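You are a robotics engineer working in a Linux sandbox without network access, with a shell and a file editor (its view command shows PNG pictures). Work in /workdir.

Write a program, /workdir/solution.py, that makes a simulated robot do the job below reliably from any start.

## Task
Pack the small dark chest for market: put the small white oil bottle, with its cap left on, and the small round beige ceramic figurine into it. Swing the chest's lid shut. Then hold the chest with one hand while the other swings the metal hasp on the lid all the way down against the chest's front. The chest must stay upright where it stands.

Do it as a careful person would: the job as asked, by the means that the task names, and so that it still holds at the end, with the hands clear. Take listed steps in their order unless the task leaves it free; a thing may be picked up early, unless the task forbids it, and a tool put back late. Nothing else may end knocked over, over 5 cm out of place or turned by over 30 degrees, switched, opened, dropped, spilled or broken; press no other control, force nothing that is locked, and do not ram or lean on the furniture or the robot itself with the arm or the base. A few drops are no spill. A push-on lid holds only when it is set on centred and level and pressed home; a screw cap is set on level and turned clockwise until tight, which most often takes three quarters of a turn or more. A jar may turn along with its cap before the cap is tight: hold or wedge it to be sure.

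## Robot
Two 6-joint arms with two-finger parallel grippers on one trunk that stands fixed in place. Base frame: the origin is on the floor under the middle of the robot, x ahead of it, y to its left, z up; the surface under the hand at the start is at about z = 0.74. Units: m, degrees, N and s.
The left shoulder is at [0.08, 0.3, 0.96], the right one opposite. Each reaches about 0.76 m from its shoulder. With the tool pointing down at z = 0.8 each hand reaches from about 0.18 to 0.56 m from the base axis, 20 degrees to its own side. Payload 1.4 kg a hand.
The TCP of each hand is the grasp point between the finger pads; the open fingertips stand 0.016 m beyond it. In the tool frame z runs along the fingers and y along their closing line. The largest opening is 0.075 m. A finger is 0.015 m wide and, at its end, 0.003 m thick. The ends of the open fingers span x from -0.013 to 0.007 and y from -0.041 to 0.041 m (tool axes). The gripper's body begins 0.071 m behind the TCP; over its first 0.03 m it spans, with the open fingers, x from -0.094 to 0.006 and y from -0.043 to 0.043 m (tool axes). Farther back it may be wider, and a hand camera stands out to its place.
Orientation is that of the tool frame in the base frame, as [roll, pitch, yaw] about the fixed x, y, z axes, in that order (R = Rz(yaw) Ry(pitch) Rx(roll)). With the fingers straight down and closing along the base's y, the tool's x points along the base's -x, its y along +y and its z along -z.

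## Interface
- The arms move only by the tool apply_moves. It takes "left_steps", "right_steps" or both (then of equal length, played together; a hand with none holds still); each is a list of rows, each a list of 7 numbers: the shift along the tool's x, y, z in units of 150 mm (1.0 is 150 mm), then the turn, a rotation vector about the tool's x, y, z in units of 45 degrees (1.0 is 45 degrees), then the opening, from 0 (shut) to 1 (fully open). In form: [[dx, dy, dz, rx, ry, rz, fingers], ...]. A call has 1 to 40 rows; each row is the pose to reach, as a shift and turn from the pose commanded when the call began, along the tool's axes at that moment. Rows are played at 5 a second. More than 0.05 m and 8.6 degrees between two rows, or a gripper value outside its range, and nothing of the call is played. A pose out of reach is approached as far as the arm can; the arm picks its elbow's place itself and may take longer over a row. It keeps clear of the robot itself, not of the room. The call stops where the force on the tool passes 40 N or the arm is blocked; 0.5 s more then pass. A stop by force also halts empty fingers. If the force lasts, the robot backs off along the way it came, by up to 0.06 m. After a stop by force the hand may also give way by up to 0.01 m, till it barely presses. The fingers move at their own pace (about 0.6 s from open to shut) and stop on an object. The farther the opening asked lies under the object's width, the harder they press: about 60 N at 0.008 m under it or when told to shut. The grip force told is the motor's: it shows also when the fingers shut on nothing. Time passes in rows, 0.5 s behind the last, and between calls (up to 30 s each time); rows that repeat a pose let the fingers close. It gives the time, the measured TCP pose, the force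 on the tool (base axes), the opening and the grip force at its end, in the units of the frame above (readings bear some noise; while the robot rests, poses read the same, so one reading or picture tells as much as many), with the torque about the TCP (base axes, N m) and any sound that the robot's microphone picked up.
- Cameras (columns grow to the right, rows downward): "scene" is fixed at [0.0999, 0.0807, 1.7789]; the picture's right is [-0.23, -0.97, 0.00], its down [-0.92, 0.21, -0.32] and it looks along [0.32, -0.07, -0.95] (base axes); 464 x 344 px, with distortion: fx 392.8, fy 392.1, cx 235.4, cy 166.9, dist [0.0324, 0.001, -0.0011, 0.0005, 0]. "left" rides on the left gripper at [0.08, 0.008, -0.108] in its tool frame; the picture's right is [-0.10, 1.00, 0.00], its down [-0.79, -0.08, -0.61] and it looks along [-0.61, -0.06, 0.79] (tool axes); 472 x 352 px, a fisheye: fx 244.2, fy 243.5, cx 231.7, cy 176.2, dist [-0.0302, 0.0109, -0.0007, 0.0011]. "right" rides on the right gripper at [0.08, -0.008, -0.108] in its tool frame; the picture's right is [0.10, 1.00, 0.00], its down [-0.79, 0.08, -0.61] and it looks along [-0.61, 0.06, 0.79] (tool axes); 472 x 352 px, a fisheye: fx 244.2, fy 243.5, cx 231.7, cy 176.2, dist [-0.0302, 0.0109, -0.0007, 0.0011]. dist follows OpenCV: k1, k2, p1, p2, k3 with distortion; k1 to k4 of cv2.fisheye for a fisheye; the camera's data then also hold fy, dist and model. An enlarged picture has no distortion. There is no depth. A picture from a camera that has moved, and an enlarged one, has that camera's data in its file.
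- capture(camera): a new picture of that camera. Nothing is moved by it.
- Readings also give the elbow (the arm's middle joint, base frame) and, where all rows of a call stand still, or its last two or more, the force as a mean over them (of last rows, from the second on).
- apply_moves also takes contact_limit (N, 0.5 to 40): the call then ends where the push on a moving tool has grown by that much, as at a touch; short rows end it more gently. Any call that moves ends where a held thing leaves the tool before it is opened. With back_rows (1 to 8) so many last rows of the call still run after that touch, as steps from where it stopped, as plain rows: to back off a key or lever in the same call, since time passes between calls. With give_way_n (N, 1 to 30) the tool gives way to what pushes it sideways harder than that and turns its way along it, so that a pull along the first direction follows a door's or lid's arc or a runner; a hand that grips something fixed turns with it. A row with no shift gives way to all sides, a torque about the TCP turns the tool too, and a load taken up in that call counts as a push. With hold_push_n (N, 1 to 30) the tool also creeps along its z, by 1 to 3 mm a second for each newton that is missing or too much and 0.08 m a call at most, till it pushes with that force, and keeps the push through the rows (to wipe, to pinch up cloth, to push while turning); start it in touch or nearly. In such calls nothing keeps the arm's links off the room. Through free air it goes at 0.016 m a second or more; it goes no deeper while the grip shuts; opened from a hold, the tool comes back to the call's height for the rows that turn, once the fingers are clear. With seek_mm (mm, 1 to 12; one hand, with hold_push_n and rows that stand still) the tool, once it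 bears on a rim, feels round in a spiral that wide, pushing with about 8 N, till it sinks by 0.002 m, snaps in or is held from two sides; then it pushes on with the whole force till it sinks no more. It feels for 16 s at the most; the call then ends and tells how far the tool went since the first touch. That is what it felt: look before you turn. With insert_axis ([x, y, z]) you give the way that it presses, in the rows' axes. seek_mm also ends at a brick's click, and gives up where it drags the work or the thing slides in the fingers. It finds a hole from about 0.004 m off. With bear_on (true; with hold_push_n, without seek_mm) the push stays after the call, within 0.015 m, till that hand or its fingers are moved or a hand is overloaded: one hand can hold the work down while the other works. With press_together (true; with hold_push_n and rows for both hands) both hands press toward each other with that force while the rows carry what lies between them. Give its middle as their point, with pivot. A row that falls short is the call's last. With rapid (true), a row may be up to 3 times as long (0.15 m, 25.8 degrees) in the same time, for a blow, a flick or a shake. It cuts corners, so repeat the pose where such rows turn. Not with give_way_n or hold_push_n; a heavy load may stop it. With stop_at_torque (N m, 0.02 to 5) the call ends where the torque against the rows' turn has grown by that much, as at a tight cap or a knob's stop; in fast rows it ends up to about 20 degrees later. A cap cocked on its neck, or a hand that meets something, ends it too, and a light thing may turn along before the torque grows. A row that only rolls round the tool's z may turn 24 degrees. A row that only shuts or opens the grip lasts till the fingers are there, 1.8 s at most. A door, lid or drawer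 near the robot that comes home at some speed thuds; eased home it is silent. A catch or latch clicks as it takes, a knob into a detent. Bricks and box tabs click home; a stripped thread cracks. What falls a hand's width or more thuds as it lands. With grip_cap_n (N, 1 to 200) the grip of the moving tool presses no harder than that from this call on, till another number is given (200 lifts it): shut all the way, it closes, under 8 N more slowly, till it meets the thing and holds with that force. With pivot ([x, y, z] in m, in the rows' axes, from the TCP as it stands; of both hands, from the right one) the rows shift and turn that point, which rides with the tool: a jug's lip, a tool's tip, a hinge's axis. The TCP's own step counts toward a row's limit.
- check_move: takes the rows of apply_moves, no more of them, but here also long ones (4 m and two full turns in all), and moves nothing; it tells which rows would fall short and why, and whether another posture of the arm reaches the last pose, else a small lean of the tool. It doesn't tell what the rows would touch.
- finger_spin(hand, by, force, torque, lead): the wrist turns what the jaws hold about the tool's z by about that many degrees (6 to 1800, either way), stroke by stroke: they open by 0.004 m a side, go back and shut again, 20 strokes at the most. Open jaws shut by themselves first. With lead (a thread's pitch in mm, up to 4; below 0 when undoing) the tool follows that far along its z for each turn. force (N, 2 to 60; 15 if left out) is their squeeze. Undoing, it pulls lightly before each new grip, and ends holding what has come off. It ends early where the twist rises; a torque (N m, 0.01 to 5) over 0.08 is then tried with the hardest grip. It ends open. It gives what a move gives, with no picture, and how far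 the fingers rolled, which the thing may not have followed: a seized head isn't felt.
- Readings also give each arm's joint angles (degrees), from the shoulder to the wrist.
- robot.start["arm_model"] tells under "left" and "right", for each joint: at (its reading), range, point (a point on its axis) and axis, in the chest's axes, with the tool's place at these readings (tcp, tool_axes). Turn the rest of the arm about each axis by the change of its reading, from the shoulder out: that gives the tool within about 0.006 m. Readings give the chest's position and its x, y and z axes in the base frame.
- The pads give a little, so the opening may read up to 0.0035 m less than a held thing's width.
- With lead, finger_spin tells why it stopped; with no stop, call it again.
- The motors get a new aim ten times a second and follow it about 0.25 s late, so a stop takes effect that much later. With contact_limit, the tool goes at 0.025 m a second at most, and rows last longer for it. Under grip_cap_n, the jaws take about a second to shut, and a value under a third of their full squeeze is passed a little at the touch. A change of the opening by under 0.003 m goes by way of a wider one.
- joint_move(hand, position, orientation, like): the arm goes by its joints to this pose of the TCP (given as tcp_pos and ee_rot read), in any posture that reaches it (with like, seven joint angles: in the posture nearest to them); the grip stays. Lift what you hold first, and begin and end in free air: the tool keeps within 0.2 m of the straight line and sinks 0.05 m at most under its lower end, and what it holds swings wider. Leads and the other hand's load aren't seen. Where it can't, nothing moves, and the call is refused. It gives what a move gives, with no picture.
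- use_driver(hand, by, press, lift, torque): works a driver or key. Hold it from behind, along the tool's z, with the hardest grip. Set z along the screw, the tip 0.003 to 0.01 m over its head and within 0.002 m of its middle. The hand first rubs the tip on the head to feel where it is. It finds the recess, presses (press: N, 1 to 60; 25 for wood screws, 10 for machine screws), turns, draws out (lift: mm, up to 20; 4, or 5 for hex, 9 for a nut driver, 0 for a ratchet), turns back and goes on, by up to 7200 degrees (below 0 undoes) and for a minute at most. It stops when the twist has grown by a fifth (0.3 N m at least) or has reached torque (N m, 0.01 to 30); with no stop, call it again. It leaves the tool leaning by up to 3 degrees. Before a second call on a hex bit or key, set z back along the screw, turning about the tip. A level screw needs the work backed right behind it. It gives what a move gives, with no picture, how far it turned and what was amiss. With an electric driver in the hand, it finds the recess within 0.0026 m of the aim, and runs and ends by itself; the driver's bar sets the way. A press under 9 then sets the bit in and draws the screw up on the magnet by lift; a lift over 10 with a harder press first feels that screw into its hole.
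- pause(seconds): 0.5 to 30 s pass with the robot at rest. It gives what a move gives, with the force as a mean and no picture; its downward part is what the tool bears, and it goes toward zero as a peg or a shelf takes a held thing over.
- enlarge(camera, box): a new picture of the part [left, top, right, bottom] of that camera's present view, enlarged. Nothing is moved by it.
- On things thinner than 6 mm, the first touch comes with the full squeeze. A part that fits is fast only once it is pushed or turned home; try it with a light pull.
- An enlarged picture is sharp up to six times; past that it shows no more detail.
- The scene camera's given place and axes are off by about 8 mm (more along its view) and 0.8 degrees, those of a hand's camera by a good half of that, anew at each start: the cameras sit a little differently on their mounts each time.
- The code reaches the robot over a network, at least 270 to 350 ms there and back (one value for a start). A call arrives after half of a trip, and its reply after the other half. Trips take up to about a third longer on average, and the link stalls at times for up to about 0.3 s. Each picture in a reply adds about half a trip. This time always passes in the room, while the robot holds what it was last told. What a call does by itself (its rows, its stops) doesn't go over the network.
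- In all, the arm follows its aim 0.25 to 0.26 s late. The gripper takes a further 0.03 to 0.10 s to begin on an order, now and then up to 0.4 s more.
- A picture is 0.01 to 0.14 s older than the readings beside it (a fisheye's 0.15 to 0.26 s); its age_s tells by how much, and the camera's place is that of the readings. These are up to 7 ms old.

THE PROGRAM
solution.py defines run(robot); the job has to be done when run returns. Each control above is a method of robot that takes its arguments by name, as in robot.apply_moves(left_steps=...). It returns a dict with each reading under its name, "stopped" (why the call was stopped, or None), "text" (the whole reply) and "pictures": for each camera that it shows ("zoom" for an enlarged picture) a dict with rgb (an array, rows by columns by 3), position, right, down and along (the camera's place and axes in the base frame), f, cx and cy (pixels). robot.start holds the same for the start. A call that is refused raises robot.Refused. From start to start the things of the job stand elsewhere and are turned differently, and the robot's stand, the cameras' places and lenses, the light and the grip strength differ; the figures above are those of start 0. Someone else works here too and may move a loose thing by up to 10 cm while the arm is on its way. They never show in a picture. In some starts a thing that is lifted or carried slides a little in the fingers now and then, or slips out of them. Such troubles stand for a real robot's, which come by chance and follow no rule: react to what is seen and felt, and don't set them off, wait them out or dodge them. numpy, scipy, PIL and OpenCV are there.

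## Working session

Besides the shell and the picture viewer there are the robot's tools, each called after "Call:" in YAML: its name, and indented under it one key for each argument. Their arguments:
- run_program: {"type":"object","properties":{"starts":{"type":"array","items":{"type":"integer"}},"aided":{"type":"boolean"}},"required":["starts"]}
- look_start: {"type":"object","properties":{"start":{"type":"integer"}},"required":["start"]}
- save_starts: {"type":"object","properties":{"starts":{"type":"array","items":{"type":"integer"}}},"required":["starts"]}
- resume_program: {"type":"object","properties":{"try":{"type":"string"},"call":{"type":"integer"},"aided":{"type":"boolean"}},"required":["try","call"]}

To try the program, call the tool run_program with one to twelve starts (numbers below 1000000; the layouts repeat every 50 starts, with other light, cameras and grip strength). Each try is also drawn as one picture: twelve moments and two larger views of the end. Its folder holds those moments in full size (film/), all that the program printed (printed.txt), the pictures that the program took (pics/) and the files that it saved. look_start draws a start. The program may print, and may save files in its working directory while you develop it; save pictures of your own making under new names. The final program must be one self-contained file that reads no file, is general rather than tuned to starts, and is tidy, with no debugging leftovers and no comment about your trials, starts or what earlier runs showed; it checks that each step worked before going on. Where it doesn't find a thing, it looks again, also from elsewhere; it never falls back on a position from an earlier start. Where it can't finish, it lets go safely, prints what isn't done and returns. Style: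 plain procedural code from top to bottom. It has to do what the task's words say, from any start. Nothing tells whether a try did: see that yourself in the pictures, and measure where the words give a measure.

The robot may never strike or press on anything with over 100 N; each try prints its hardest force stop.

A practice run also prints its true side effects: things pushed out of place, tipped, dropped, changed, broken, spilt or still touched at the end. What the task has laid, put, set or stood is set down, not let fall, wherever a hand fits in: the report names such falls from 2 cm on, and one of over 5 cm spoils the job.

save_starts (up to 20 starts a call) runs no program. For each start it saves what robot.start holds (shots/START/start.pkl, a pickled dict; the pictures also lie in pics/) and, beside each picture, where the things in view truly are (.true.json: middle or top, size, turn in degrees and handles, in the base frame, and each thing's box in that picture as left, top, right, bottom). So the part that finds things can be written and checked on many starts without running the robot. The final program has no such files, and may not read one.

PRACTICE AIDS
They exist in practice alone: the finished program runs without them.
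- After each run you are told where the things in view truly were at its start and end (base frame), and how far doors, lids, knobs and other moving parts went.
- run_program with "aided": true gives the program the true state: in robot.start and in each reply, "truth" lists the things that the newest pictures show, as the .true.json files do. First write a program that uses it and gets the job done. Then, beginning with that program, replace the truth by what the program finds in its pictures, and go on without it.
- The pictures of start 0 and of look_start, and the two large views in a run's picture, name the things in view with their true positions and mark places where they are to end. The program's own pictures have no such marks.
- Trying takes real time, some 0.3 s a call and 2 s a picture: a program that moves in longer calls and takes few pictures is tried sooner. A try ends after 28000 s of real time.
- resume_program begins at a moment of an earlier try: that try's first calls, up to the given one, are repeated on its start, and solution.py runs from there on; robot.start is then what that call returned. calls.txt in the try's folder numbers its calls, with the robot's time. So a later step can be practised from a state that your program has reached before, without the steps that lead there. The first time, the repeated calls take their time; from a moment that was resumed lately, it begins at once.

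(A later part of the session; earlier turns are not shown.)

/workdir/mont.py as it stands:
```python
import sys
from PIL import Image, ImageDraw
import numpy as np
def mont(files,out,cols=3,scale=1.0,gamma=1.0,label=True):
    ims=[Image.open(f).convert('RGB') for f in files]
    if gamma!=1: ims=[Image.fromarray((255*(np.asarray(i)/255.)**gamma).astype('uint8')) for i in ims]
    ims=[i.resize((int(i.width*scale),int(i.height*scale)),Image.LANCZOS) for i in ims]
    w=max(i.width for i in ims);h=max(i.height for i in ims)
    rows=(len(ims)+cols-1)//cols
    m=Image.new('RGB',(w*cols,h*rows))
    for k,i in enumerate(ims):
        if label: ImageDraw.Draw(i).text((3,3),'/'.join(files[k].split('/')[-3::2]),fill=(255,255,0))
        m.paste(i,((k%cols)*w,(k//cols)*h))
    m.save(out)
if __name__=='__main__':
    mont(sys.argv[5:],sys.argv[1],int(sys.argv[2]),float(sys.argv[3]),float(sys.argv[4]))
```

```bash
cd /workdir && cat dev/p4_look.py
```

```text
# ---------------------------------------------------------------- looking

def as_truly_taken(rig, camera, picture, reading):
    """A picture whose camera was placed by this reading, with that camera put where it now truly is."""
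    if camera == "scene":
        return taken_from(picture, chain(rig.mount[camera], camera_frame(picture)))
    in_tool = chain(rig.mount[camera], seen_from(read_pose(reading, camera), camera_frame(picture)))
    return taken_from(picture, chain(true_pose(rig, camera), in_tool))


def whole_view(rig, camera):
    return as_truly_taken(rig, camera, rig.robot.capture(camera=camera)["pictures"][camera], rig.reading)


def close_view(rig, camera, centre, radius):
    lens = as_truly_taken(rig, camera, rig.robot.start["pictures"][camera], rig.robot.start)
    size = np.array(lens["rgb"].shape[1::-1])
    half = min(lens["f"] * np.arctan2(radius, np.linalg.norm(centre - lens["position"])), size[1] / 2 - 1)
    middle = np.clip(project(lens, centre), half, size - half)
    box = [int(edge) for edge in (*(middle - half), *(middle + half))]
    return as_truly_taken(rig, camera, rig.robot.enlarge(camera=camera, box=box)["pictures"]["zoom"], rig.reading)


def behind_hand(rig, camera, picture, also=()):
    """What a hand itself hides from its camera."""
    if camera == "scene":
        return cover(picture, [], 0)
    opening = rig.reading[camera + "_opening"]
    parts = [finger_points(opening, 1), finger_points(opening, -1), palm_points(), *also]
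    return cover(picture, [out_of(true_pose(rig, camera), part) for part in parts], 0.8)


def calibrate(rig, hand):
    """Find how the hand's camera sits on its mount from where it sees the open fingers against the table."""
    side, best = SIDE[hand], 0.0
    outline = finger_outline(FULL_OPENING)
    for place in (None, (-0.02, 0.24 * side, 0.22), (0.0, 0.3 * side, 0.2), (-0.04, 0.17 * side, 0.22)):
        if place is None:
            picture, tool = rig.robot.start["pictures"][hand], read_pose(rig.robot.start, hand)
        else:
            view = within_reach(rig, hand, chain(rig.chest, (np.array(place), aim(10 * side, 5))))
            move(rig, {hand: route(rig, hand, view, 0.22)})
            picture, tool = rig.robot.capture(camera=hand)["pictures"][hand], read_pose(rig.reading, hand)
        image = lightness(picture)
        _, pose, _ = search(picture, image, lambda eye: outline, [tool], 24, 2)[0]
        pose = shifted(tool, out_of(pose, [0, 0, -0.02]) - out_of(tool, [0, 0, -0.02]))
        for reach in (10, 4):
            pose, share, _ = fit(picture, image, lambda eye: outline, pose, tool, picture["position"], 0.005, 0.4, reach)
        note('mount', hand, seen_from(pose, tool)[0] * 1000, share)  # DEV
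        if share > best:
            best, rig.mount[hand] = share, seen_from(pose, tool)
        if best > 0.88:
            break
    rest(rig, hand)
    if best < 0.6:
        raise Setback(f"the {hand} camera does not make out its fingers")


def look_around(rig, look, views):
    """What look finds with the scene camera or, while it gives None, with a hand's camera from one of these (hand, pose) views."""
    found = look("scene")
    for hand, view in views:
        view = within_reach(rig, hand, view)
        if found is None and strain(rig, hand, view) < 0.5:
            move(rig, {hand: route(rig, hand, view, 0.22)})
            if rig.chest:
                sight_chest(rig, hand)
            found = look(hand)
            rest(rig, hand)
    return found


def overlooks():
    """Views from high over the table's near edge, clear of the chest wherever it stands."""
    return [(hand, (np.array([x, y * side, TABLE + 0.31]), aim(-turn_in * side, 38)))
            for x, y, turn_in in ((0.32, 0.24, 48), (0.33, 0.08, 15)) for hand, side in SIDE.items()]


def correct_hand(rig, hand, tool):
    """Note that the hand truly is at this pose."""
    read = read_pose(rig.reading, hand)
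    rig.drift[hand] = tool[0] - read[0], read[1].T @ tool[1]


def locate_chest(rig, camera):
    """Locate the chest and its lid with one camera: near where it was last seen, else anywhere ahead. Gives None if that fails.

    The chest stands level on the table, so how far it seems not to is put down to the camera's mount or the hand's readings.
    """
    def ranked_fits(picture, guesses, lids, span, stride):
        image, hidden, fits = lightness(picture), behind_hand(rig, camera, picture), []
        spreads = (0.02, 0.02, 0.015), (0.8, 0.8, 10) if camera == "scene" else (4, 4, 10)
        for lid in lids:
            outline = partial(chest_outline, lid=lid)
            for _, pose, guess in search(picture, image, outline, guesses, span, stride, hidden)[:4]:
                pose = stood_like(picture, pose, guess, [0, 0, 0.1])
                fits.append((*fit(picture, image, outline, pose, pose, pose[0], *spreads, 2 * stride, hidden), lid))
        note('lids', [(f[3], f[1], f[2]) for f in fits[::max(1, len(fits) // len(lids))]])  # DEV
        return sorted(fits, key=lambda result: -result[1] * result[2] * (1.15 if result[3] == rig.lid else 1)) + [(guesses[0], 0, 0, 0)]

    for anywhere in (not rig.chest, True):
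        guess = rig.chest
        if anywhere:
            picture = whole_view(rig, camera)
            guesses = [(AHEAD[0] + [x, y, 0], yaw(angle)) for x in (-0.1, 0.1) for y in (-0.2, 0.0, 0.2) for angle in range(-60, 61, 10)]
            guess = levelled(ranked_fits(picture, guesses, {rig.lid, LID_OPEN}, int(0.12 * picture["f"]), 2)[0][0])
        picture = close_view(rig, camera, out_of(guess, [0.02, 0, 0.1]), 0.15)
        (seen, share, hits, lid), *others = ranked_fits(picture, [guess], (LID_OPEN, 90, 80, 70, 0), 24, 4)
        lid_is_clear = all(share * hits > 1.15 * other[1] * other[2] for other in others if bool(other[3]) != bool(lid))
        note(camera + ' chest', seen[0] * 1000, heading_of(seen[1][:, 0]), share, hits, lid)  # DEV
        show(picture, partial(chest_outline, lid=lid), seen, behind_hand(rig, camera, picture))  # DEV
        if share > 0.62 and hits > 40 and lid_is_clear:
            if camera == "scene":
                rig.chest, rig.mount[camera] = levelled(seen), chain(levelled(seen), seen_from(seen, rig.mount[camera]))
            else:
                rig.chest = rig.chest or levelled(turned(seen, turn_between(seen[1][:, 2], UP), picture["position"]))
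                correct_hand(rig, camera, chain(rig.chest, seen_from(seen, true_pose(rig, camera))))
            rig.lid = lid
            return rig.chest
    return None


def find_chest(rig):
    if not look_around(rig, partial(locate_chest, rig), overlooks()):
        raise Setback("the chest is not to be seen")


def hasp_looks_down(rig, camera):
    """Whether no other angle of the hasp fits a camera's picture better than flat against the front; None if it cannot tell."""
    if not locate_chest(rig, camera):
        return None
    picture = close_view(rig, camera, out_of(rig.chest, [-DEPTH - 0.01, 0, 0.125]), 0.06)
    behind, _, above = into(rig.chest, picture["position"]) - [-DEPTH, 0, RIM]
    if behind > 0.2 * above:
        return None
    image, hidden, angles = lightness(picture), behind_hand(rig, camera, picture), np.arange(0, HASP_OPEN + 1, 1.5)
    poses = [chain(rig.chest, hasp_frame(rig.lid, angle)) for angle in angles]
    found = [search(picture, np.dstack([image, -image]), hasp_outline, [pose], 2, 2, hidden) for pose in poses]
    scores = np.array([best[0][0] if best else 0.0 for best in found])
    note('hasp', camera, angles[np.argmax(scores)], np.array(scores[:12]), max(scores[12:]))  # DEV
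    show(picture, hasp_outline, poses[np.argmax(scores)], hidden)  # DEV
    return rig.lid == 0 and scores[angles < HASP_DOWN].max() > scores.max() - 0.3


def sight_chest(rig, hand):
    """Correct the hand's readings by where its camera sees the chest. Tells whether it did see it."""
    tool = true_pose(rig, hand)
    outside = abs(into(rig.chest, out_of(tool, CAMERA_IN_TOOL)) - RIM / 2 * UP) - [DEPTH, WIDTH, RIM / 2]
    if np.linalg.norm(np.maximum(outside, 0)) < NEAREST_VIEW:
        return False
    outline, picture = partial(chest_outline, lid=rig.lid), whole_view(rig, hand)
    load = [out_of(rig.load.pose, part) for part in thing_parts(rig.load.thing)] if rig.load and rig.load.hand == hand else []
    image, hidden, eye = lightness(picture), behind_hand(rig, hand, picture, load), picture["position"]
    guesses = [turned(rig.chest, roll * unit(rig.chest[0] + 0.1 * UP - eye), eye) for roll in (-4, 0, 4)]
    poses = [rig.chest] + [pose for _, pose, _ in search(picture, image, outline, guesses, 66, 3, hidden)]
    fits = [fit(picture, image, outline, pose, rig.chest, tool[0], 0.012, 4, 8, hidden) for pose in poses]
    pose, share, hits = max(fits, key=lambda result: result[1] * result[2])
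    tool = chain(rig.chest, seen_from(pose, tool))
    distance, angle = apart(read_pose(rig.reading, hand), tool)
    note('sight chest', hand, (tool[0] - true_pose(rig, hand)[0]) * 1000, turn_of(tool[1] @ true_pose(rig, hand)[1].T), share, hits)  # DEV
    show(picture, outline, pose, hidden)  # DEV
    if share < 0.4 + np.dot(apart(true_pose(rig, hand), tool), (2, 0.012)) or hits < 22 or distance > 0.08 or angle > 20:
        return False
    correct_hand(rig, hand, tool)
    return True


def must_sight_chest(rig, hand):
    """Sight the chest, if need be from further back and with the camera looking lower."""
    tool = true_pose(rig, hand)
    for back in (0.0, 0.03, 0.06):
        if back:
            move(rig, {hand: [within_reach(rig, hand, chain(tool, (-back * UP, turn([0, 300 * back, 0]))))]}, CARRY)
        if sight_chest(rig, hand):
            return
    raise Setback(f"the {hand} camera does not see the chest where it should be")


def settle(rig, hand, pose, step=CARRY, tolerance=0.004):
    """Go to a pose near the chest, and correct it for as long as the hand's camera finds the hand well off."""
    for _ in range(3):
        go(rig, hand, [pose], step, tolerance)
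        sight_chest(rig, hand)
        if apart(true_pose(rig, hand), pose)[0] < tolerance + 0.003:
            return


def through_opening(rig, picture):
    """True where the picture looks into the open chest."""
    rim = [(x, y, RIM) for x in np.linspace(-1, 1, 5) * (DEPTH - WALL - 0.002) for y in np.linspace(-1, 1, 5) * (WIDTH - WALL - 0.002)]
    return cover(picture, [out_of(rig.chest, rim)], 0) & ~cover(picture, [out_of(rig.chest, chest_parts(rig.lid)[1])], 0)


def sight_thing(rig, camera, thing, guesses, leeway, depth_spread, turn_spread, inside=False, least=LIKELY):
    """The thing's pose in a close view, within about leeway of one of the guesses, or None if it is not there.

    Inside the chest, only what shows through its opening counts.
    """
    outline, middle = partial(thing_outline, thing=thing), [0, 0, thing.height / 2]
    centre = np.mean([out_of(guess, middle) for guess in guesses], 0)
    picture = close_view(rig, camera, centre, 0.055 + leeway)
    image, hidden = contrasts(picture, thing), behind_hand(rig, camera, picture)
    if inside:
        hidden |= ~through_opening(rig, picture)
    span = int(leeway * picture["f"] / np.linalg.norm(centre - picture["position"]))
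    fits = []
    for _, pose, guess in [(0, guesses[0], guesses[0])] + search(picture, image, outline, guesses, span, 3, hidden)[:4]:
        for reach in (12, 5):
            pose, share, hits = fit(picture, image, outline, pose, guess, out_of(guess, middle),
                                    (leeway, leeway, depth_spread), turn_spread, reach, hidden)
        fits.append((pose, share, hits))
    pose, share, hits = max(fits, key=lambda result: result[1] * result[2])
    note('sight', thing.name, camera, (pose[0] * 1000, pose[1][:, 2]), share, hits, 'inside' if inside else '')  # DEV
    show(picture, outline, pose, hidden)  # DEV
    return pose if share > least[0] and hits > least[1] else None


def above_table(thing, pose):
    """The shift by which a thing at this pose would hover over the table."""
    return (out_of(pose, np.vstack(thing_parts(thing)))[:, 2].min() - TABLE) * UP


def sight_on_table(rig, hand, thing, guesses, *spreads):
    """The thing's pose as a hand's camera sees it. It rests on the table, so how far it seems not to is put down to the readings."""
    pose = sight_thing(rig, hand, thing, guesses, *spreads)
    if pose is None:
        raise Setback(f"the {thing.name} is no longer where it was seen")
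    hover = above_table(thing, pose)
    rig.drift[hand] = shifted(rig.drift[hand], -hover)
    return shifted(pose, -hover)


def resting_poses(thing, mark_at):
    """The ways in which the thing can rest, upright first; mark_at tells where its coloured mark is if that is at a given height."""
    lying = [yaw(angle) @ turn([0, tilt, 0]) for tilt in thing.lying for angle in range(0, 360, 20)]
    poses = [(TABLE * UP - thing.mark[1] * axes[:, 2], axes) for axes in [np.eye(3)] + lying]
    return [shifted(pose, mark_at(-above_table(thing, pose)[2]) - TABLE * UP) for pose in poses]


def is_upright(pose):
    return pose[1][2, 2] > 0.7


def at_rest(thing, pose):
    """The pose, turned about the place of the grip until the thing stands upright or lies with its own x pointing down."""
    tilt = min(thing.lying, key=lambda tilt: abs(np.cos(np.radians(tilt)) - pose[1][2, 2]))
    axes = np.eye(3) if is_upright(pose) else yaw(heading_of(pose[1][:, 2])) @ turn([0, tilt, 0])
    return out_of(pose, thing.top.height * UP) - thing.top.height * axes[:, 2], axes


def is_inside(rig, thing, pose):
    return bool(np.all(abs(into(rig.chest, out_of(pose, thing.height / 2 * UP))[:2]) < [DEPTH + 0.008, WIDTH + 0.008]))


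def survey_table(rig):
    """Map how far each place in the scene camera's view is from the table's edge and from all that is on it but the two things."""
    picture = whole_view(rig, "scene")
    image = cv2.GaussianBlur(lightness(picture), (0, 0), 1.0)
    bare = (cv2.morphologyEx(image, cv2.MORPH_GRADIENT, np.ones((3, 3))) < 0.55) & (image > 6.8)
    bare |= cover(picture, [out_of(pose, np.vstack(thing_parts(thing))) for thing, pose in rig.seen.values()], 0.6)
    pixel = np.linalg.norm(rig.chest[0] - picture["position"]) / picture["f"]
    rig.survey = dict(picture, room=pixel * cv2.distanceTransform(bare.astype(np.uint8), cv2.DIST_L2, 5))


def look_where_put(rig, camera, thing):
    """The thing's pose if one camera sees it standing where it was let go in the chest, or None."""
    x, y, _ = out_of(rig.seen[thing.name][1], thing.height / 2 * UP)
    return sight_thing(rig, camera, thing, [(np.array([x, y, TABLE + FLOOR]), np.eye(3))], 0.015, 0.003, 3, inside=True, least=GLIMPSED)


def look_inside(rig, camera, thing):
    """The thing's pose anywhere in the open chest as one camera sees it, or None."""
    guesses = resting_poses(thing, lambda height: out_of(rig.chest, [0, 0, FLOOR + height]))
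    pose = sight_thing(rig, camera, thing, guesses[:1], 0.05, 0.003, 3, inside=True, least=SURE)
    return pose or sight_thing(rig, camera, thing, guesses[1:], 0.05, 0.005, (5, 5, 8), inside=True, least=SURE)


def look_for(rig, camera, thing):
    """The thing's pose on the table as one camera sees it, or None."""
    picture = whole_view(rig, camera)
    distance = np.linalg.norm(into(rig.chest, picture["position"]) - thing.mark[1] * UP)
    on_chest = cover(picture, [out_of(rig.chest, part) for part in chest_parts(rig.lid)], 0)
    checked = 0
    for pixel in spots(unlike(picture, thing), thing.mark[0] * picture["f"] / distance):
        guesses = resting_poses(thing, lambda height: at_height(picture, sight_line(picture, pixel), TABLE + height))
        x, y, _ = guesses[0][0]
        on_table = 0.2 < x < 0.8 and min(abs(y), apart(guesses[0], rig.chest)[0]) < 0.45
        if on_table and not on_chest[pixel[1], pixel[0]] and checked < 6:
            checked += 1
            pose = sight_thing(rig, camera, thing, guesses, 0.02, 0.012, (1, 1, 8), least=SURE)
            if pose and not is_inside(rig, thing, pose):
                return at_rest(thing, shifted(pose, -above_table(thing, pose)))
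    return None


def find_thing(rig, thing):
    """Look for the thing with the scene camera, then with the hands' cameras from a few places; once lifted, it may be in the chest."""
    was_put_in = thing.name in rig.seen and is_inside(rig, *rig.seen[thing.name])

    def look(camera):
        pose = look_for(rig, camera, thing)
        return look_inside(rig, camera, thing) if pose is None and thing.name in rig.lifted else pose

    views = [(hand, chain(rig.chest, (np.array([x, y * side, 0.22]), aim(-turn_in * side, 0))))
             for x, y, turn_in in ((-0.01, 0.0, 80), (-0.1, 0.17, 0), (0.0, 0.26, 0)) for hand, side in SIDE.items()]
    pose = look_around(rig, partial(look_where_put, rig, thing=thing), views[:2]) if was_put_in else None
    pose = pose or look_around(rig, look, views)
    if pose:
        rig.seen[thing.name] = thing, pose
    elif was_put_in:
        print(f"the {thing.name} was let go in the chest and is nowhere outside it, but the walls hide it")
    else:
        raise Setback(f"the {thing.name} is not to be seen")
    return rig.seen[thing.name][1]
```

```bash
cd /workdir && cat dev/p5_plan.py
```

```text
# ---------------------------------------------------------------- choosing grips and places

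def overlap(rig, points, margin, apart_from, under_lid=False, inside=False):
    """How far sets of points (in the chest's frame) would have to rise to clear the table, the open chest and the other thing.

    Whatever stands there is taken as wider by the margin. The room under the lid and inside the chest counts as free only if asked for.
    """
    x, y, z = np.moveaxis(points, -1, 0)
    beside = abs(y) < WIDTH + margin
    hollow = inside & (abs(x) < DEPTH - WALL - margin) & (abs(y) < WIDTH - WALL - margin)
    height = np.where(hollow, FLOOR, RIM * (beside & (abs(x) < DEPTH + margin)))
    lid = RIM + (x - DEPTH + margin) / np.tan(np.radians(LID_OPEN - 90))
    hasp = np.interp(x + margin, [0.077, 0.105], [0.249, 0.278])
    lid = np.minimum(lid, np.where(abs(y) < HASP_HALF_WIDTH + margin, hasp, 0.24))
    height = np.where(beside & (x > DEPTH - margin) & (x < 0.115 + margin) & ~(under_lid & (z < RIM - margin)), lid, height)
    for thing, pose in rig.seen.values():
        if thing is not apart_from:
            pose = seen_from(rig.chest, pose)
            radii, levels = np.vstack(thing.rings).T
            for level in np.linspace(0.015, thing.height, 6):
                centre, radius = out_of(pose, [0, 0, level]), np.interp(level - 0.007, levels, radii)
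                near = np.hypot(x - centre[0], y - centre[1]) < radius + margin
                height = np.where(near, np.maximum(height, centre[2] + radius * np.hypot(*pose[1][:2, 2])), height)
    return (height - z).max(-1)


def opening_for(girth):
    return min(girth.width + CLEARANCE, FULL_OPENING)


def hand_points(opening):
    camera = list(product((0.065, 0.0825, 0.1), (-0.025, -0.008, 0.008, 0.025), (-0.095, -0.115, -0.135)))
    return np.vstack([finger_points(opening, 1), finger_points(opening, -1), palm_points(), camera])


def plan_release(rig, hand, thing, held, opening):
    """The tool's pose in which a thing held like this comes nearest to standing on the chest's floor, with a cost.

    The thing goes to its own spot, unless something is in the way there.
    """
    body = out_of(held, np.vstack(thing_parts(thing))[::2])
    points = np.vstack([hand_points(opening + RELEASE), body])
    upright = turn(turn_between(aim(0, 30) @ held[1][:, 2], UP)) @ aim(0, 30)
    shifts = np.array([(x, y, 0) for x in np.arange(-0.016, 0.009, 0.004) for y in np.arange(-0.004, 0.009, 0.004)])
    best = np.inf, None
    for spot, extra in ((thing.spot, 0), (thing.spot * [1, -1.3], 0.04)):
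        for heading, lean in product((0, -5, 5, -10, 10, *range(20, 91, 14), *range(-20, -91, -14)), (0, -4, 4, -8, 8, -12, 12)):
            axes = yaw(heading) @ turn([0, -lean, 0]) @ upright
            middle = axes @ out_of(held, [0, 0, thing.height / 2])
            position = np.array([*spot - middle[:2], FLOOR - (body @ axes.T)[:, 2].min()])
            way_in = [chain(rig.chest, (position + height * UP, axes)) for height in (0.01, 0.08)]
            cost = extra + 0.0006 * abs(lean) + 0.02 * (lean / thing.most_lean) ** 4
            cost += strain(rig, hand, way_in[0]) + 0.3 * strain(rig, hand, way_in[1])
            if cost < best[0]:
                wrist = into(rig.chest, wrist_points(hand, chain(rig.chest, (position, axes))))
                placed = np.vstack([out_of((position, axes), points), wrist]) + shifts[:, None]
                falls = [np.maximum(overlap(rig, placed, margin, thing, inside=True), 0) for margin in (0.0025, 0.006)]
                costs = cost + 0.7 * falls[0] + 0.3 * falls[1] + 0.3 * np.linalg.norm(shifts, axis=1)
                choice = costs.argmin()
                if costs[choice] < best[0]:
                    best = costs[choice], chain(rig.chest, (position + shifts[choice] + falls[0][choice] * UP, axes))
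    return best


def crowding(rig, hand, pose, points, thing, under_lid=False):
    """A cost for how close the wrist and these points of the tool come to the table, the chest or the other thing."""
    placed = into(rig.chest, np.vstack([out_of(pose, points), wrist_points(hand, pose)]))
    costs = {0.004: 0.5, 0.012: 0.02, 0.025: 0.005}
    return sum(cost * (overlap(rig, placed, margin, thing, under_lid) > 0) for margin, cost in costs.items())


def outward(hand, point):
    return heading_of(point - ARM_BASE * [1, SIDE[hand], 1])


def clutter(rig, points):
    """A cost for how near the low ones of these points come to the table's edge or to whatever else lies on it."""
    feet = points[points[:, 2] < TABLE + 0.03] * [1, 1, 0] + TABLE * UP
    return np.exp(-sample(rig.survey["room"], project(rig.survey, feet[None])).min() / 0.008) if len(feet) else 0.0


def grip_on(thing, girth, place, heading, tilt):
    """The tool's pose for a grip, given in the thing's frame; on a lying thing it is raised for the fingertips to clear the table."""
    axes = place[1] @ aim(heading, tilt)
    grip = out_of(place, girth.height * UP) - axes @ PADS, axes
    lowest = (out_of(grip, hand_points(opening_for(girth))) - above_table(thing, place))[:, 2].min()
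    return shifted(grip, np.clip(TABLE + 0.003 - lowest, 0, 0.008) * UP)


def regrip_cost(rig, hand, thing, place):
    """A cost for how hard it is to take a lying thing in a grip with which it can be stood up."""
    grips = [grip_on(thing, thing.top, place, 180 * (tilt < 0), tilt) for tilt in (70, -70)]
    points = hand_points(opening_for(thing.top))
    return min(0.2, *(strain(rig, hand, grip) + 2 * crowding(rig, hand, grip, points, thing) for grip in grips))


def plan_set_down(rig, hand, thing, girth, held, near):
    """The tool's pose in which a thing held like this stands on bare table, as near a point as may be, with a cost.

    Where the hand cannot stand it up, it is laid down so that the next grip can.
    """
    body, points = out_of(held, np.vstack(thing_parts(thing))[::2]), hand_points(opening_for(girth))
    slant = np.degrees(np.arctan2(-held[1][0, 2], -held[1][2, 2]))
    grid = product(np.arange(0.3, 0.63, 0.04), SIDE[hand] * np.arange(0.08, 0.37, 0.04))
    spots = np.array([(x, y, TABLE) for x, y in (near[:2], *grid)])
    spots = sorted((0.1 * np.linalg.norm(spot - spots[0]) + clutter(rig, spot[None]), *spot) for spot in spots)[:32]
    best = np.inf, None
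    for lean in (0, 8, thing.most_lean, thing.lying[0]):
        leaning = aim(0, slant - lean * np.sign(slant))
        foot = np.append((leaning @ out_of(held, thing.height / 2 * UP))[:2], (body @ leaning[2]).min())
        if lean < 45 and (points @ leaning[2]).min() < foot[2] - 0.002:
            continue
        for (cost, *spot), swing in product(spots, range(-105, 106, 15)):
            cost += 0.001 * lean + 0.00005 * abs(swing) if lean < 45 else 0.15
            if cost < best[0]:
                pose = chain((spot, yaw(outward(hand, spot) + swing)), (-foot, leaning))
                cost += strain(rig, hand, pose)
            if cost < best[0]:
                cost += 0.3 * clutter(rig, out_of(pose, body)) + 0.05 * clutter(rig, out_of(pose, points))
                cost += crowding(rig, hand, shifted(pose, 0.002 * UP), np.vstack([points, body]), thing)
            if cost < best[0] and lean > 45:
                cost += regrip_cost(rig, hand, thing, at_rest(thing, chain(pose, held)))
            if cost < best[0]:
                best = cost, pose
    return best


def grips_from_above(rig, thing, place, hands):
    """Grips as (cost, hand, girth, pose, way out) with which a standing thing can go into the chest."""
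    points, hover = hand_points(opening_for(thing.top)), above_table(thing, place)
    options = []
    for hand, tilt in product(hands, range(25, 56, 5)):
        later, _ = plan_release(rig, hand, thing, seen_from(grip_on(thing, thing.top, place, 0, tilt), place), thing.top.width)
        for swing in range(-75, 76, 15):
            grip = grip_on(thing, thing.top, place, outward(hand, place[0]) + swing, tilt)
            cost = 0.00005 * abs(swing) + later + strain(rig, hand, grip) + crowding(rig, hand, shifted(grip, -hover), points, thing)
            if cost < 0.5:
                options.append((cost, hand, thing.top, grip, UP))
    return options


def grips_from_side(rig, thing, place, hands):
    """Flat grips, to draw a standing thing out from beside or under the open lid."""
    points, body = hand_points(opening_for(thing.top)), out_of(place, np.vstack(thing_parts(thing))[::2])
    options = []
    for hand, tilt, swing in product(hands, (55, 60, 65, 70), range(-85, 86, 5)):
        grip = grip_on(thing, thing.top, place, outward(hand, place[0]) + swing, tilt)
        way_out, loaded = -grip[1][:, 2], np.vstack([points, into(grip, body)])
        cost = 0.001 * tilt + strain(rig, hand, grip) + strain(rig, hand, shifted(grip, DRAW_OUT * way_out))
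        for back in (0.0, 0.015, 0.04, 0.07, DRAW_OUT):
            if cost < 0.5:
                cost += crowding(rig, hand, shifted(grip, back * way_out), loaded if back else points, thing, under_lid=back < DRAW_OUT)
        if cost < 0.5:
            options.append((cost, hand, thing.top, grip, way_out))
    return options


def grips_on_lying(rig, thing, place, hands, girth, tilts):
    """Grips with which a lying thing can be stood up, or else laid down better."""
    points = hand_points(opening_for(girth))
    middle, hover = out_of(place, thing.height / 2 * UP), above_table(thing, place)
    options = []
    for hand, tilt in product(hands, tilts):
        grips = {lean: grip_on(thing, girth, place, 180 * (tilt < 0) + lean, tilt) for lean in range(-24, 25, 8)}
        cost, lean = min((0.001 * abs(lean) + strain(rig, hand, grip) + crowding(rig, hand, shifted(grip, -hover), points, thing), lean)
                         for lean, grip in grips.items())
        if cost < 0.5:
            cost += plan_set_down(rig, hand, thing, girth, seen_from(grips[0], place), middle)[0]
        if cost < 0.5:
            options.append((cost, hand, girth, grips[lean], UP))
    return options


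def plan_grip(rig, thing, place, hands):
    """The hand, girth, pose and way out with which the thing is best picked up. A hand that keeps missing gives way to the other."""
    if is_upright(place):
        options = grips_from_above(rig, thing, place, hands) or grips_from_side(rig, thing, place, hands)
    else:
        options = (grips_on_lying(rig, thing, place, hands, thing.top, (62, 70, 78, 86, 100, 115, 130, -50, -60, -70, -85))
                   or grips_on_lying(rig, thing, place, hands, thing.belly, (100, 115, 130, 140, 150)))
    if not options:
        raise Setback(f"no hand can get at the {thing.name}")
    cost, hand, girth, grip, _ = min(options, key=lambda option: option[0] + 0.005 * rig.misses[option[1]] ** 3)  # DEV
    note('plan grip', thing.name, hand, girth, cost, joints_for(hand, grip), heading_of(grip[1][:, 2]), np.degrees(np.arccos(-grip[1][2, 2])))  # DEV
    return min(options, key=lambda option: option[0] + 0.005 * rig.misses[option[1]] ** 3)[1:]


def easiest(rig, hand, path_for, headings, tilts):
    """Of the paths for these headings (towards the other arm) and tilts, the easiest for the arm; earlier ones are preferred."""
    options = []
    for rank, heading in enumerate(headings):
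        for order, tilt in enumerate(tilts):
            path = [chain(rig.chest, pose) for pose in path_for(SIDE[hand], aim(-SIDE[hand] * heading, tilt))]
            options.append((max(strain(rig, hand, pose) for pose in path) + 0.004 * (rank + order), path))
    return min(options, key=lambda option: option[0])


def pushing_lid(side, axes):
    """Shut fingers reach behind the lid's side edge and push it over."""
    points = [out_of(lid_frame(angle), [-0.075, WIDTH * side, 0.036]) for angle in LID_ANGLES]
    points[0] = points[0] + [0.028, 0, 0]
    return [(point - axes @ [0, 0, -0.012], axes) for point in points]


def lowering_lid(side, axes):
    """Shut fingers, laid flat under the raised hasp, go ahead of the pushed lid, take its weight and let it down."""
    axes = axes @ yaw(-90 * side)
    angles = [*np.minimum(LID_ANGLES - 9, 70), *range(40, -11, -5)]
    points = [out_of(hasp_frame(angle, HASP_OPEN), [0.002, 0, -0.038]) for angle in angles]
    return [(point - axes @ [-0.017, -0.005 * side, 0.004], axes) for point in points + [points[-1] + [0, 0.06 * side, 0]]]


def holding_chest(side, axes):
    """Open fingers over the chest's top back corner: one lies against the back wall, the other on the lid."""
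    axes = min((axes @ yaw(roll) for roll in range(-90, 91, 2)), key=lambda rolled: abs(rolled[:, 0] @ unit(np.array([-0.038, 0, 0.065]))))
    fingers = sorted((finger_points(FULL_OPENING, finger) @ axes.T for finger in (1, -1)), key=lambda points: points[:, 2].mean())
    position = np.array([DEPTH, side * (WIDTH - 0.025), RIM]) - fingers[0][np.argmin(side * fingers[0][:, 1])]
    along, above = np.array(LID_SECTION).T
    for _ in range(2):
        lower, upper = (points[abs(points[:, 1]) < WIDTH] for points in (fingers[0] + position, fingers[1] + position))
        position[0] += DEPTH - lower[:, 0].min()
        position[2] += (RIM + 0.001 + np.interp(DEPTH - upper[:, 0], along, above) - upper[:, 2]).max()
    return [(position + shift, axes) for shift in ([0.025, 0.06 * side, 0.025], [0.02, 0, 0.02], [-0.002, 0, 0], [-0.003, 0, -0.015])]


def swinging_hasp(side, axes):
    """Shut fingers come down on the hasp's end, lead it most of the way round its pivot and draw back out of its slot."""
    points = [out_of(hasp_frame(0, angle), [-0.003, 0, -0.038]) for angle in range(125, 34, -15)]
    points = [points[0] + 0.035 * UP, *points, points[-1] + [-0.012, 0, 0.018], points[-1] + [-0.04, 0, 0.02]]
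    return [(point - axes @ TIP, axes) for point in points]


def pressing_hasp(side, axes):
    """The fingers' slanted edge takes the hasp's lip the rest of the way, against the chest's front."""
    *lips, home = (out_of(hasp_frame(0, angle), [-HASP_LIP, 0, -HASP_LENGTH]) for angle in (45, 30, 15, 0))
    return [(point - axes @ [-0.017, 0, 0.004], axes) for point in (home + [-0.047, 0, 0.006], *lips, home)]


def plan_closing(rig, front, back):
    """The cost and the paths for shutting the lid and the hasp with one hand in front of the chest and the other at its back."""
    plans = {"push": easiest(rig, back, pushing_lid, (65, 75, 55, 45), (70, 80, 60, 90, 50)),
             "hold": easiest(rig, back, holding_chest, (70, 80, 60, 50, 40), (80, 90, 70, 60)),
             "lower": easiest(rig, front, lowering_lid, (48, 56, 40, 64), (85, 77, 70)),
             "swing": easiest(rig, front, swinging_hasp, (35, 25, 45, 55, 65), (58, 50, 66, 42)),
             "press": easiest(rig, front, pressing_hasp, (35, 25, 45, 55, 65), (55, 62, 70, 50))}
    return SimpleNamespace(cost=sum(cost for cost, _ in plans.values()), front=front, back=back,
                           costs={name: round(float(cost), 3) for name, (cost, _) in plans.items()},  # DEV
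                           **{name: path for name, (_, path) in plans.items()})
```

```bash
cd /workdir && cat dev/p6_job.py
```

```text
# ---------------------------------------------------------------- the job

def get_ready(rig):
    """Clear the scene camera's view, find the chest, learn how the hands' cameras sit and find the two things."""
    move(rig, {hand: [shifted(true_pose(rig, hand), (TABLE + 0.2 - true_pose(rig, hand)[0][2]) * UP), rest_pose(hand)] for hand in SIDE})
    find_chest(rig)
    for hand in SIDE:
        calibrate(rig, hand)
    for thing in (BOTTLE, FIGURINE):
        find_thing(rig, thing)


def pick_up(rig, thing, place):
    """Close in on the thing in stages, sighting it anew at each, then grip it and lift it a little."""
    hand, girth, grip, way_out = plan_grip(rig, thing, place, SIDE)
    rig.opening[hand] = opening_for(girth)
    rig.misses[hand] += 1
    move(rig, {hand: route(rig, hand, within_reach(rig, hand, shifted(grip, DRAW_OUT * way_out)), 0.2)})
    sight_chest(rig, hand)
    mark = out_of(place, thing.mark[1] * UP)
    guesses = [pose for pose in resting_poses(thing, lambda height: [*mark[:2], TABLE + height]) if apart(pose, place)[1] < 35]
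    guesses = [shifted(pose, height * UP) for height in (0, -0.025, 0.025) for pose in guesses]
    place = at_rest(thing, sight_on_table(rig, hand, thing, guesses, 0.045, 0.008, (2, 2, 8)))
    rig.seen[thing.name] = thing, place
    _, girth, grip, way_out = plan_grip(rig, thing, place, [hand])
    rig.opening[hand] = opening_for(girth)
    from_above = way_out is UP
    for distance in (0.035, 0.0) if from_above else (0.08, 0.04, 0.0):
        go(rig, hand, [shifted(grip, distance * way_out)], CARRY)
        seen = sight_on_table(rig, hand, thing, [place], 0.015, 0.006, 2)
        grip, place = shifted(grip, out_of(seen, girth.height * UP) - out_of(place, girth.height * UP)), seen
    go(rig, hand, [grip], SLOW, 0.002)
    held = seen_from(true_pose(rig, hand), place)
    width = set_fingers(rig, hand, 0.0, grip_cap_n=GRIP_FORCE)
    note('gripped', width, held[0] * 1000, held[1][:, 2])  # DEV
    if abs(width - girth.width) > 0.009:
        set_fingers(rig, hand, opening_for(girth))
        raise Setback(f"the fingers closed to {1000 * width:.0f} mm, which does not fit the {thing.name}")
    rig.load = SimpleNamespace(hand=hand, thing=thing, girth=girth, pose=shifted(held, [0, -out_of(held, girth.height * UP)[1], 0]),
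                               fits_chest=from_above and is_upright(place))
    rig.lifted.add(thing.name)
    lift = (0.03 if from_above else DRAW_OUT) * way_out
    move(rig, {hand: [shifted(grip, lift)]}, SLOW)
    rig.seen[thing.name] = thing, shifted(rig.seen[thing.name][1], lift * [1, 1, 0])
    check_load(rig)
    rig.misses = dict.fromkeys(SIDE, 0)


def check_load(rig):
    """Make sure that the fingers still hold their thing, and see how it now sits in them."""
    load = rig.load
    if rig.reading[load.hand + "_opening"] < 0.004:
        rig.load = None
        raise Setback(f"the {load.thing.name} has slipped out of the fingers")
    tool = true_pose(rig, load.hand)
    seen = sight_thing(rig, load.hand, load.thing, [chain(tool, load.pose)], 0.008, 0.006, 2.5)
    if seen is not None:
        note('held', (seen_from(tool, seen)[0] - load.pose[0]) * 1000, seen_from(tool, seen)[1][:, 2], rig.reading[load.hand + "_opening"])  # DEV
        load.pose = seen_from(tool, seen)


def let_go(rig, opening):
    """Open the fingers and take the hand straight up and away."""
    load, tool = rig.load, true_pose(rig, rig.load.hand)
    rig.seen[load.thing.name], rig.load = (load.thing, chain(tool, load.pose)), None
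    note('letgo', load.thing.name)  # DEV
    set_fingers(rig, load.hand, opening)
    move(rig, {load.hand: [shifted(tool, 0.1 * UP)]}, 0.01)
    sight_chest(rig, load.hand)  # DEV
    rest(rig, load.hand)


def set_down(rig):
    """Lower the held thing onto the table until it bears, upright if the hand can, then ease off and let go."""
    hand, thing, girth = rig.load.hand, rig.load.thing, rig.load.girth
    _, release = plan_set_down(rig, hand, thing, girth, rig.load.pose, out_of(rig.seen[thing.name][1], thing.height / 2 * UP))
    note('set down', _, chain(release, rig.load.pose)[0] * 1000, chain(release, rig.load.pose)[1][:, 2], joints_for(hand, release))  # DEV
    loaded = np.vstack([hand_points(girth.width), out_of(rig.load.pose, np.vstack(thing_parts(thing)))])
    ways = [route(rig, hand, shifted(release, 0.035 * UP), height) for height in (0.11, 0.24)]
    move(rig, {hand: min(ways, key=lambda way: max(crowding(rig, hand, pose, loaded, thing) for pose in way))}, CARRY)
    sight_chest(rig, hand)
    check_load(rig)
    go(rig, hand, [shifted(release, 0.02 * UP)], 0.01)
    move(rig, {hand: [release]}, 0.003)
    if not bear_on(rig, hand, release, -UP, np.arange(0.003, 0.04, 0.003), 0.004):
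        raise Setback(f"the {thing.name} is not felt to meet the table")
    move(rig, {hand: [shifted(true_pose(rig, hand), 0.002 * UP)]}, SLOW)
    let_go(rig, opening_for(girth))


def put_in(rig):
    """Carry the held thing over the opening, lower it to the chest's floor and let go."""
    hand, thing = rig.load.hand, rig.load.thing
    width = rig.reading[hand + "_opening"]
    _, release = plan_release(rig, hand, thing, rig.load.pose, width)
    base = chain(release, rig.load.pose)[0][2] - TABLE
    above = within_reach(rig, hand, shifted(release, (RIM + 0.045 - base) * UP), rig.load.pose[0])
    move(rig, {hand: route(rig, hand, above, above[0][2] - TABLE)}, CARRY)
    must_sight_chest(rig, hand)
    settle(rig, hand, within_reach(rig, hand, shifted(release, (RIM + 0.03 - base) * UP), rig.load.pose[0]), 0.01)
    check_load(rig)
    _, release = plan_release(rig, hand, thing, rig.load.pose, width)
    note('release', into(rig.chest, chain(release, rig.load.pose)[0]) * 1000, heading_of(release[1][:, 2]), np.degrees(np.arccos(-release[1][2, 2])))  # DEV
    for height in (RIM + 0.012 - base, 0.08):
        settle(rig, hand, within_reach(rig, hand, shifted(release, height * UP), rig.load.pose[0]), 0.01, 0.003)
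    for height in (0.04, 0.012):
        go(rig, hand, [shifted(release, height * UP)], 0.01, 0.003)
        sight_chest(rig, hand)
    go(rig, hand, [release], SLOW, 0.003)
    sight_chest(rig, hand)  # DEV
    let_go(rig, rig.reading[hand + "_opening"] + RELEASE)


def pack(rig, thing):
    """Go on until the thing is seen in the chest; one that has fallen over or stands by the lid is first stood on free table."""
    for _ in range(5):
        if rig.load is None:
            find_chest(rig)
            place = find_thing(rig, thing)
            if is_inside(rig, thing, place):
                return
            survey_table(rig)
            pick_up(rig, thing, place)
        if rig.load.fits_chest:
            put_in(rig)
        else:
            set_down(rig)
    raise Setback(f"the {thing.name} is not in the chest")


def choose_roles(rig):
    """The easier of the two ways to share the closing of the chest between the hands."""
    plan = min((plan_closing(rig, *hands) for hands in (("right", "left"), ("left", "right"))), key=lambda plan: plan.cost)  # DEV
    note('roles', plan.front, plan.costs)  # DEV
    return plan  # DEV
    return min((plan_closing(rig, *hands) for hands in (("right", "left"), ("left", "right"))), key=lambda plan: plan.cost)


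def along_chest(rig, pose, shift):
    return shifted(pose, rig.chest[1] @ shift)


def shut_lid(rig):
    """If the lid is open, one hand pushes it over and the other takes its weight and lets it down."""
    find_chest(rig)
    if rig.lid == 0:
        return
    plan = choose_roles(rig)
    front, back = plan.front, plan.back
    for hand, first, shifts in ((back, plan.push[0], ([0.01, 0.1 * SIDE[back], 0.02], [0.01, 0.04 * SIDE[back], 0.0])),
                                (front, plan.lower[0], ([-0.06, 0.03 * SIDE[front], 0.0],))):
        rig.opening[hand] = 0.0
        for shift in shifts:
            staging = within_reach(rig, hand, along_chest(rig, first, shift))
            move(rig, {hand: route(rig, hand, staging, 0.2) if shift is shifts[0] else [staging]})
            must_sight_chest(rig, hand)
        go(rig, hand, [first], CARRY)
    move(rig, {back: plan.push[1:], front: plan.lower[1:len(plan.push)]}, SLOW)
    move(rig, {back: [along_chest(rig, plan.push[-1], [0.02, 0.1 * SIDE[back], 0.02])]})
    move(rig, {front: plan.lower[len(plan.push):-5]}, SLOW)
    move(rig, {front: plan.lower[-5:-2]}, CREEP)
    move(rig, {front: plan.lower[-2:]}, CARRY)
    for hand in SIDE:
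        rest(rig, hand)
    find_chest(rig)
    if rig.lid:
        raise Setback("the lid is still open")


def take_hold(rig, hand, path):
    """Lay the open fingers over the chest's corner, bear down on it and close them lightly."""
    go(rig, hand, path[2:3], SLOW)
    if not bear_on(rig, hand, path[3], -UP, (0.0, 0.008, 0.016, 0.024), 0.01):
        raise Setback(f"the {hand} hand does not come to bear on the chest")
    set_fingers(rig, hand, HOLD_OPENING, grip_cap_n=HOLD_FORCE)
    note('squeeze', rig.reading[hand + "_opening"], rig.reading[hand + "_finger_force"], (true_pose(rig, hand)[0] - path[3][0]) * 1000, np.array(rig.reading[hand + "_wrist_force"]))  # DEV


def leave_hold(rig, hand, path):
    """Open the fingers and go back the way they came."""
    set_fingers(rig, hand, FULL_OPENING)
    move(rig, {hand: path[1::-1]}, CARRY)


def lead_hasp(rig, hand, swing, press):
    """Swing the hasp down and press it against the front, a little more firmly at each new try."""
    move(rig, {hand: swing[1:-2]}, SLOW)
    halt('swung')  # DEV
    move(rig, {hand: swing[-2:]}, SLOW)
    go(rig, hand, press[:1], CARRY)
    sight_chest(rig, hand)
    move(rig, {hand: press[:-1]}, 0.004)
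    bear_on(rig, hand, press[-1], rig.chest[1][:, 0], np.arange(-0.003, 0.01, 0.002), 0.003 + 0.001 * rig.misses[hand])
    rig.misses[hand] += 1
    move(rig, {hand: press[:1]}, CARRY)


def swing_hasp(rig):
    """Once the lid is seen shut, hold the chest with one hand while the other swings the hasp down."""
    shut_lid(rig)
    plan = choose_roles(rig)
    front, back = plan.front, plan.back
    rig.opening = {front: 0.0, back: FULL_OPENING}
    move(rig, {back: route(rig, back, plan.hold[0], 0.22)})
    must_sight_chest(rig, back)
    try:
        settle(rig, back, plan.hold[1])
        move(rig, {front: route(rig, front, within_reach(rig, front, along_chest(rig, plan.swing[0], [-0.03, 0, 0])), 0.22)})
        must_sight_chest(rig, front)
        settle(rig, front, plan.swing[0])
        take_hold(rig, back, plan.hold)
        lead_hasp(rig, front, plan.swing, plan.press)
    finally:
        leave_hold(rig, back, plan.hold)
    for hand in SIDE:
        rest(rig, hand)
    if not look_around(rig, partial(hasp_looks_down, rig), overlooks()):
        raise Setback("the hasp is not seen to lie against the chest's front")


def back_off(rig):
    """After a setback, take the hands up and out of the way; one that carries something stays high near the chest."""
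    for hand in SIDE:
        tool = true_pose(rig, hand)
        if rig.load and rig.load.hand == hand:
            move(rig, {hand: [within_reach(rig, hand, shifted(tool, (TABLE + 0.25 - tool[0][2]) * UP))]}, CARRY)
        else:
            if tool[1][2, 2] > -0.6 and strain(rig, hand, chain(tool, (-0.04 * UP, np.eye(3)))) < 0.5:
                move(rig, {hand: [chain(tool, (-0.04 * UP, np.eye(3)))]}, CARRY)
            rest(rig, hand)
        start_afresh(rig, hand)


def give_up(rig):
    """Set down whatever is held and take the hands away."""
    for step in (back_off, set_down, back_off):
        try:
            if rig.load or step is back_off:
                step(rig)
        except (Setback, rig.robot.Refused) as setback:
            print(f"letting go: {setback}")


def carry_out(rig, name, step):
    """Try a step anew after each setback, unless something has broken. Tells whether it got done."""
    for attempt in range(ATTEMPTS):
        try:
            if attempt:
                back_off(rig)
            step(rig)
            return True
        except (Setback, rig.robot.Refused) as setback:
            print(f"{name}: {setback}")
            note('!!!!!', name, str(setback))  # DEV
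            if rig.broken:
                break
    return False


def run(robot):
    robot = watched(robot)  # DEV
    rig = SimpleNamespace(robot=robot, reading=robot.start, chest=None, lid=LID_OPEN, seen={}, survey=None, lifted=set(), load=None,
                          broken=False, command={hand: read_pose(robot.start, hand) for hand in SIDE},
                          opening=dict.fromkeys(SIDE, FULL_OPENING), misses=dict.fromkeys(SIDE, 0),
                          drift={hand: (np.zeros(3), np.eye(3)) for hand in SIDE},
                          mount={camera: (np.zeros(3), np.eye(3)) for camera in (*SIDE, "scene")})
    robot.rig = rig  # DEV
    steps = [("finding the things", get_ready),
             ("packing the bottle", partial(pack, thing=BOTTLE)),
             ("packing the figurine", partial(pack, thing=FIGURINE)),
             ("shutting the lid", shut_lid),
             ("swinging the hasp down", swing_hasp)]
    for number, (name, step) in enumerate(steps):
        note('=====', name)  # DEV
        if not carry_out(rig, name, step):
            give_up(rig)
            print("Not done:", ", ".join(name for name, _ in steps[number:]))
            return
    print("Done.")
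```

```bash
cd /workdir && grep -n -E "^ *(24[0-9]|25[0-9]|26[0-9]|27[0-9]|28[0-9]|29[0-9]) " runs/066_start552/notes.txt | grep -v lids | cut -c1-190 | tail -50; head -3 runs/066_start552/notes.txt | cut -c1-200
```

```text
191:242 t417 sight chest right [3.4 0.2 1.7] [-0.281 0.243 0.024] 0.763 178
192:244 t417 sight bottle right ([587.9 -304.0 733.7] [0.229 -0.973 -0.004]) 0.34 36.7 
193:245 t417 sight bottle right ([287.7 -12.8 751.5] [0.011 0.013 1.000]) 0.22 22.9 
194:246 t417 sight bottle right ([757.2 -34.8 740.0] [0.000 0.000 1.000]) 0 0 
195:247 t417 sight bottle right ([444.2 13.3 748.4] [0.060 -0.029 0.998]) 0.31 24.8 inside
196:248 t417 sight bottle right ([473.7 89.3 764.5] [-0.326 -0.943 -0.072]) 0.419 29.3 inside
197:249 t427 !!!!! packing the bottle the bottle is not to be seen
199:252 t429 scene chest [421.9 -44.9 740.1] 0.438 0.855 206 100
200:254 t429 sight bottle scene ([603.6 223.9 752.0] [-0.053 0.999 0.003]) 0.361 39 
201:255 t429 sight bottle scene ([598.7 278.6 760.5] [-0.036 -0.999 -0.005]) 0.259 28 
202:256 t429 sight bottle scene ([574.9 -296.6 741.5] [0.202 -0.979 0.007]) 0.342 36.9 
203:257 t429 sight bottle scene ([626.2 121.5 751.0] [0.999 0.036 -0.002]) 0.3 31.8 
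204:258 t429 sight bottle scene ([684.9 120.9 759.3] [-1.000 -0.017 -0.008]) 0.316 34.4 
205:259 t429 sight bottle scene ([576.9 316.4 752.9] [0.551 0.835 0.005]) 0.29 25.3 
206:260 t429 sight bottle scene ([447.9 -36.5 747.1] [-0.020 0.001 1.000]) 0.287 22.4 inside
207:261 t429 sight bottle scene ([440.1 -88.1 760.9] [0.080 0.997 -0.024]) 0.384 42.6 inside
208:263 t446 sight chest left [4.9 3.1 -6.2] [1.6 3.0 -0.8] 0.854 146
209:265 t446 sight bottle left ([322.9 -30.8 752.3] [-0.639 0.769 0.007]) 0.266 29 
210:266 t446 sight bottle left ([585.0 -653.5 740.9] [0.592 0.806 0.013]) 0.208 22 
211:267 t446 sight bottle left ([476.3 -84.2 746.4] [-0.108 -0.021 0.994]) 0.339 31.6 inside
212:268 t446 sight bottle left ([392.5 -83.3 763.0] [0.996 0.061 0.069]) 0.381 42.2 inside
213:271 t465 sight chest right [-1.5 3.5 -6.1] [0.422 0.961 0.684] 0.896 141
214:273 t465 sight bottle right ([247.5 138.9 745.1] [-0.012 1.000 0.002]) 0.519 20.8 
215:274 t465 sight bottle right ([247.6 4.8 760.7] [-0.080 -0.997 -0.005]) 0.32 35.5 
216:275 t465 sight bottle right ([469.4 -8.0 748.2] [-0.124 -0.033 0.992]) 0.256 21.8 inside
217:276 t465 sight bottle right ([463.4 -7.2 766.0] [-1.000 0.007 0.027]) 0.556 61.1 inside
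218:277 t478 ===== packing the figurine
220:278 t478 scene chest [421.8 -44.9 740.1] 0.431 0.849 207 100
221:280 t478 sight figurine scene ([475.4 144.0 737.9] [0.002 -0.008 1.000]) 0.902 62.2 
222:281 t478 plan grip figurine left namespace(height=0.058, width=0.027) 0.0357 [-20.6 29.2 102.6 13.2 0.0 -0.0] -20.6 35
223:283 t492 sight chest left [-3.7 -1.6 -5.0] [1.3 -2.2 1.5] 0.672 122
224:284 t492 sight figurine left ([477.1 144.9 737.7] [0.017 0.001 1.000]) 0.848 73.8 
225:284 t492 plan grip figurine left namespace(height=0.058, width=0.027) 0.0357 [-20.3 29.5 102.0 13.5 -0.0 0.0] -20.3 35
226:285 t498       TRUTH fig [132.0 169.0 37.0] tilt 0
227:285 t498 go left [-0.646 1.214 -1.717] 0.206 0
228:286 t498 sight figurine left ([492.9 145.3 737.2] [-0.006 -0.018 1.000]) 0.093 9.21 
229:286 t498 !!!!! packing the figurine the figurine is no longer where it was seen
231:290 t506 scene chest [421.9 -44.9 739.9] 0.441 0.848 207 100
232:292 t506 sight figurine scene ([554.1 126.2 735.0] [-0.004 -0.012 1.000]) 0.825 57.7 
233:293 t506 plan grip figurine left namespace(height=0.058, width=0.027) 0.0357 [-19.5 43.2 77.9 24.0 0.0 -0.0] -19.5 35
234:295 t521 sight chest left [0.016 -0.822 -1.003] [0.451 0.550 0.103] 0.833 80
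235:296 t521 sight figurine left ([553.7 128.1 739.9] [0.012 -0.006 1.000]) 0.827 70.3 
236:296 t521 plan grip figurine left namespace(height=0.058, width=0.027) 0.0357 [-19.2 43.1 77.9 23.9 0.0 -0.0] -19.2 35
237:297 t527 go left [-1.695 -0.394 -1.404] 0.273 0
238:298 t527 sight figurine left ([553.7 130.6 741.5] [0.020 -0.012 1.000]) 0.847 83.8 
239:299 t529 go left [-2.1 -1.0 -2.5] 0.616 0
0 t0       TRUTH chest [411.0 -50.0 740.0] yaw 0.0 tilt 0 bottle [-40.0 -170.0 41.0] tilt 0 fig [55.0 188.0 37.0] tilt 0 lid 100.0 hasp 120.0
0 t0 ===== finding the things
2 t3 lids ((100 0.83 202))
```

```bash
cd /workdir && R=runs/066_start552; python3 mont.py /tmp/a.png 3 1 0.7 $R/v356.jpg $R/v358.jpg $R/v361.jpg $R/v362.jpg $R/v365.jpg $R/v373.jpg $R/film/07_642s.png $R/film/08_697s.png; sed -n '355,375p' $R/calls.txt | cut -c1-200
```

```text
355 656.0 s joint_move
356 656.3 s enlarge
357 657.2 s capture
358 657.7 s enlarge
359 659.0 s capture
360 669.2 s apply_moves
361 669.6 s capture
362 670.1 s enlarge
363 674.6 s apply_moves
364 676.0 s apply_moves
365 676.4 s enlarge
366 678.3 s apply_moves
367 680.8 s apply_moves
368 683.2 s apply_moves
369 685.7 s apply_moves
370 694.0 s apply_moves
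371 695.0 s joint_move
372 696.1 s joint_move
373 696.4 s enlarge
374 697.3 s capture
375 700.0 s enlarge
```

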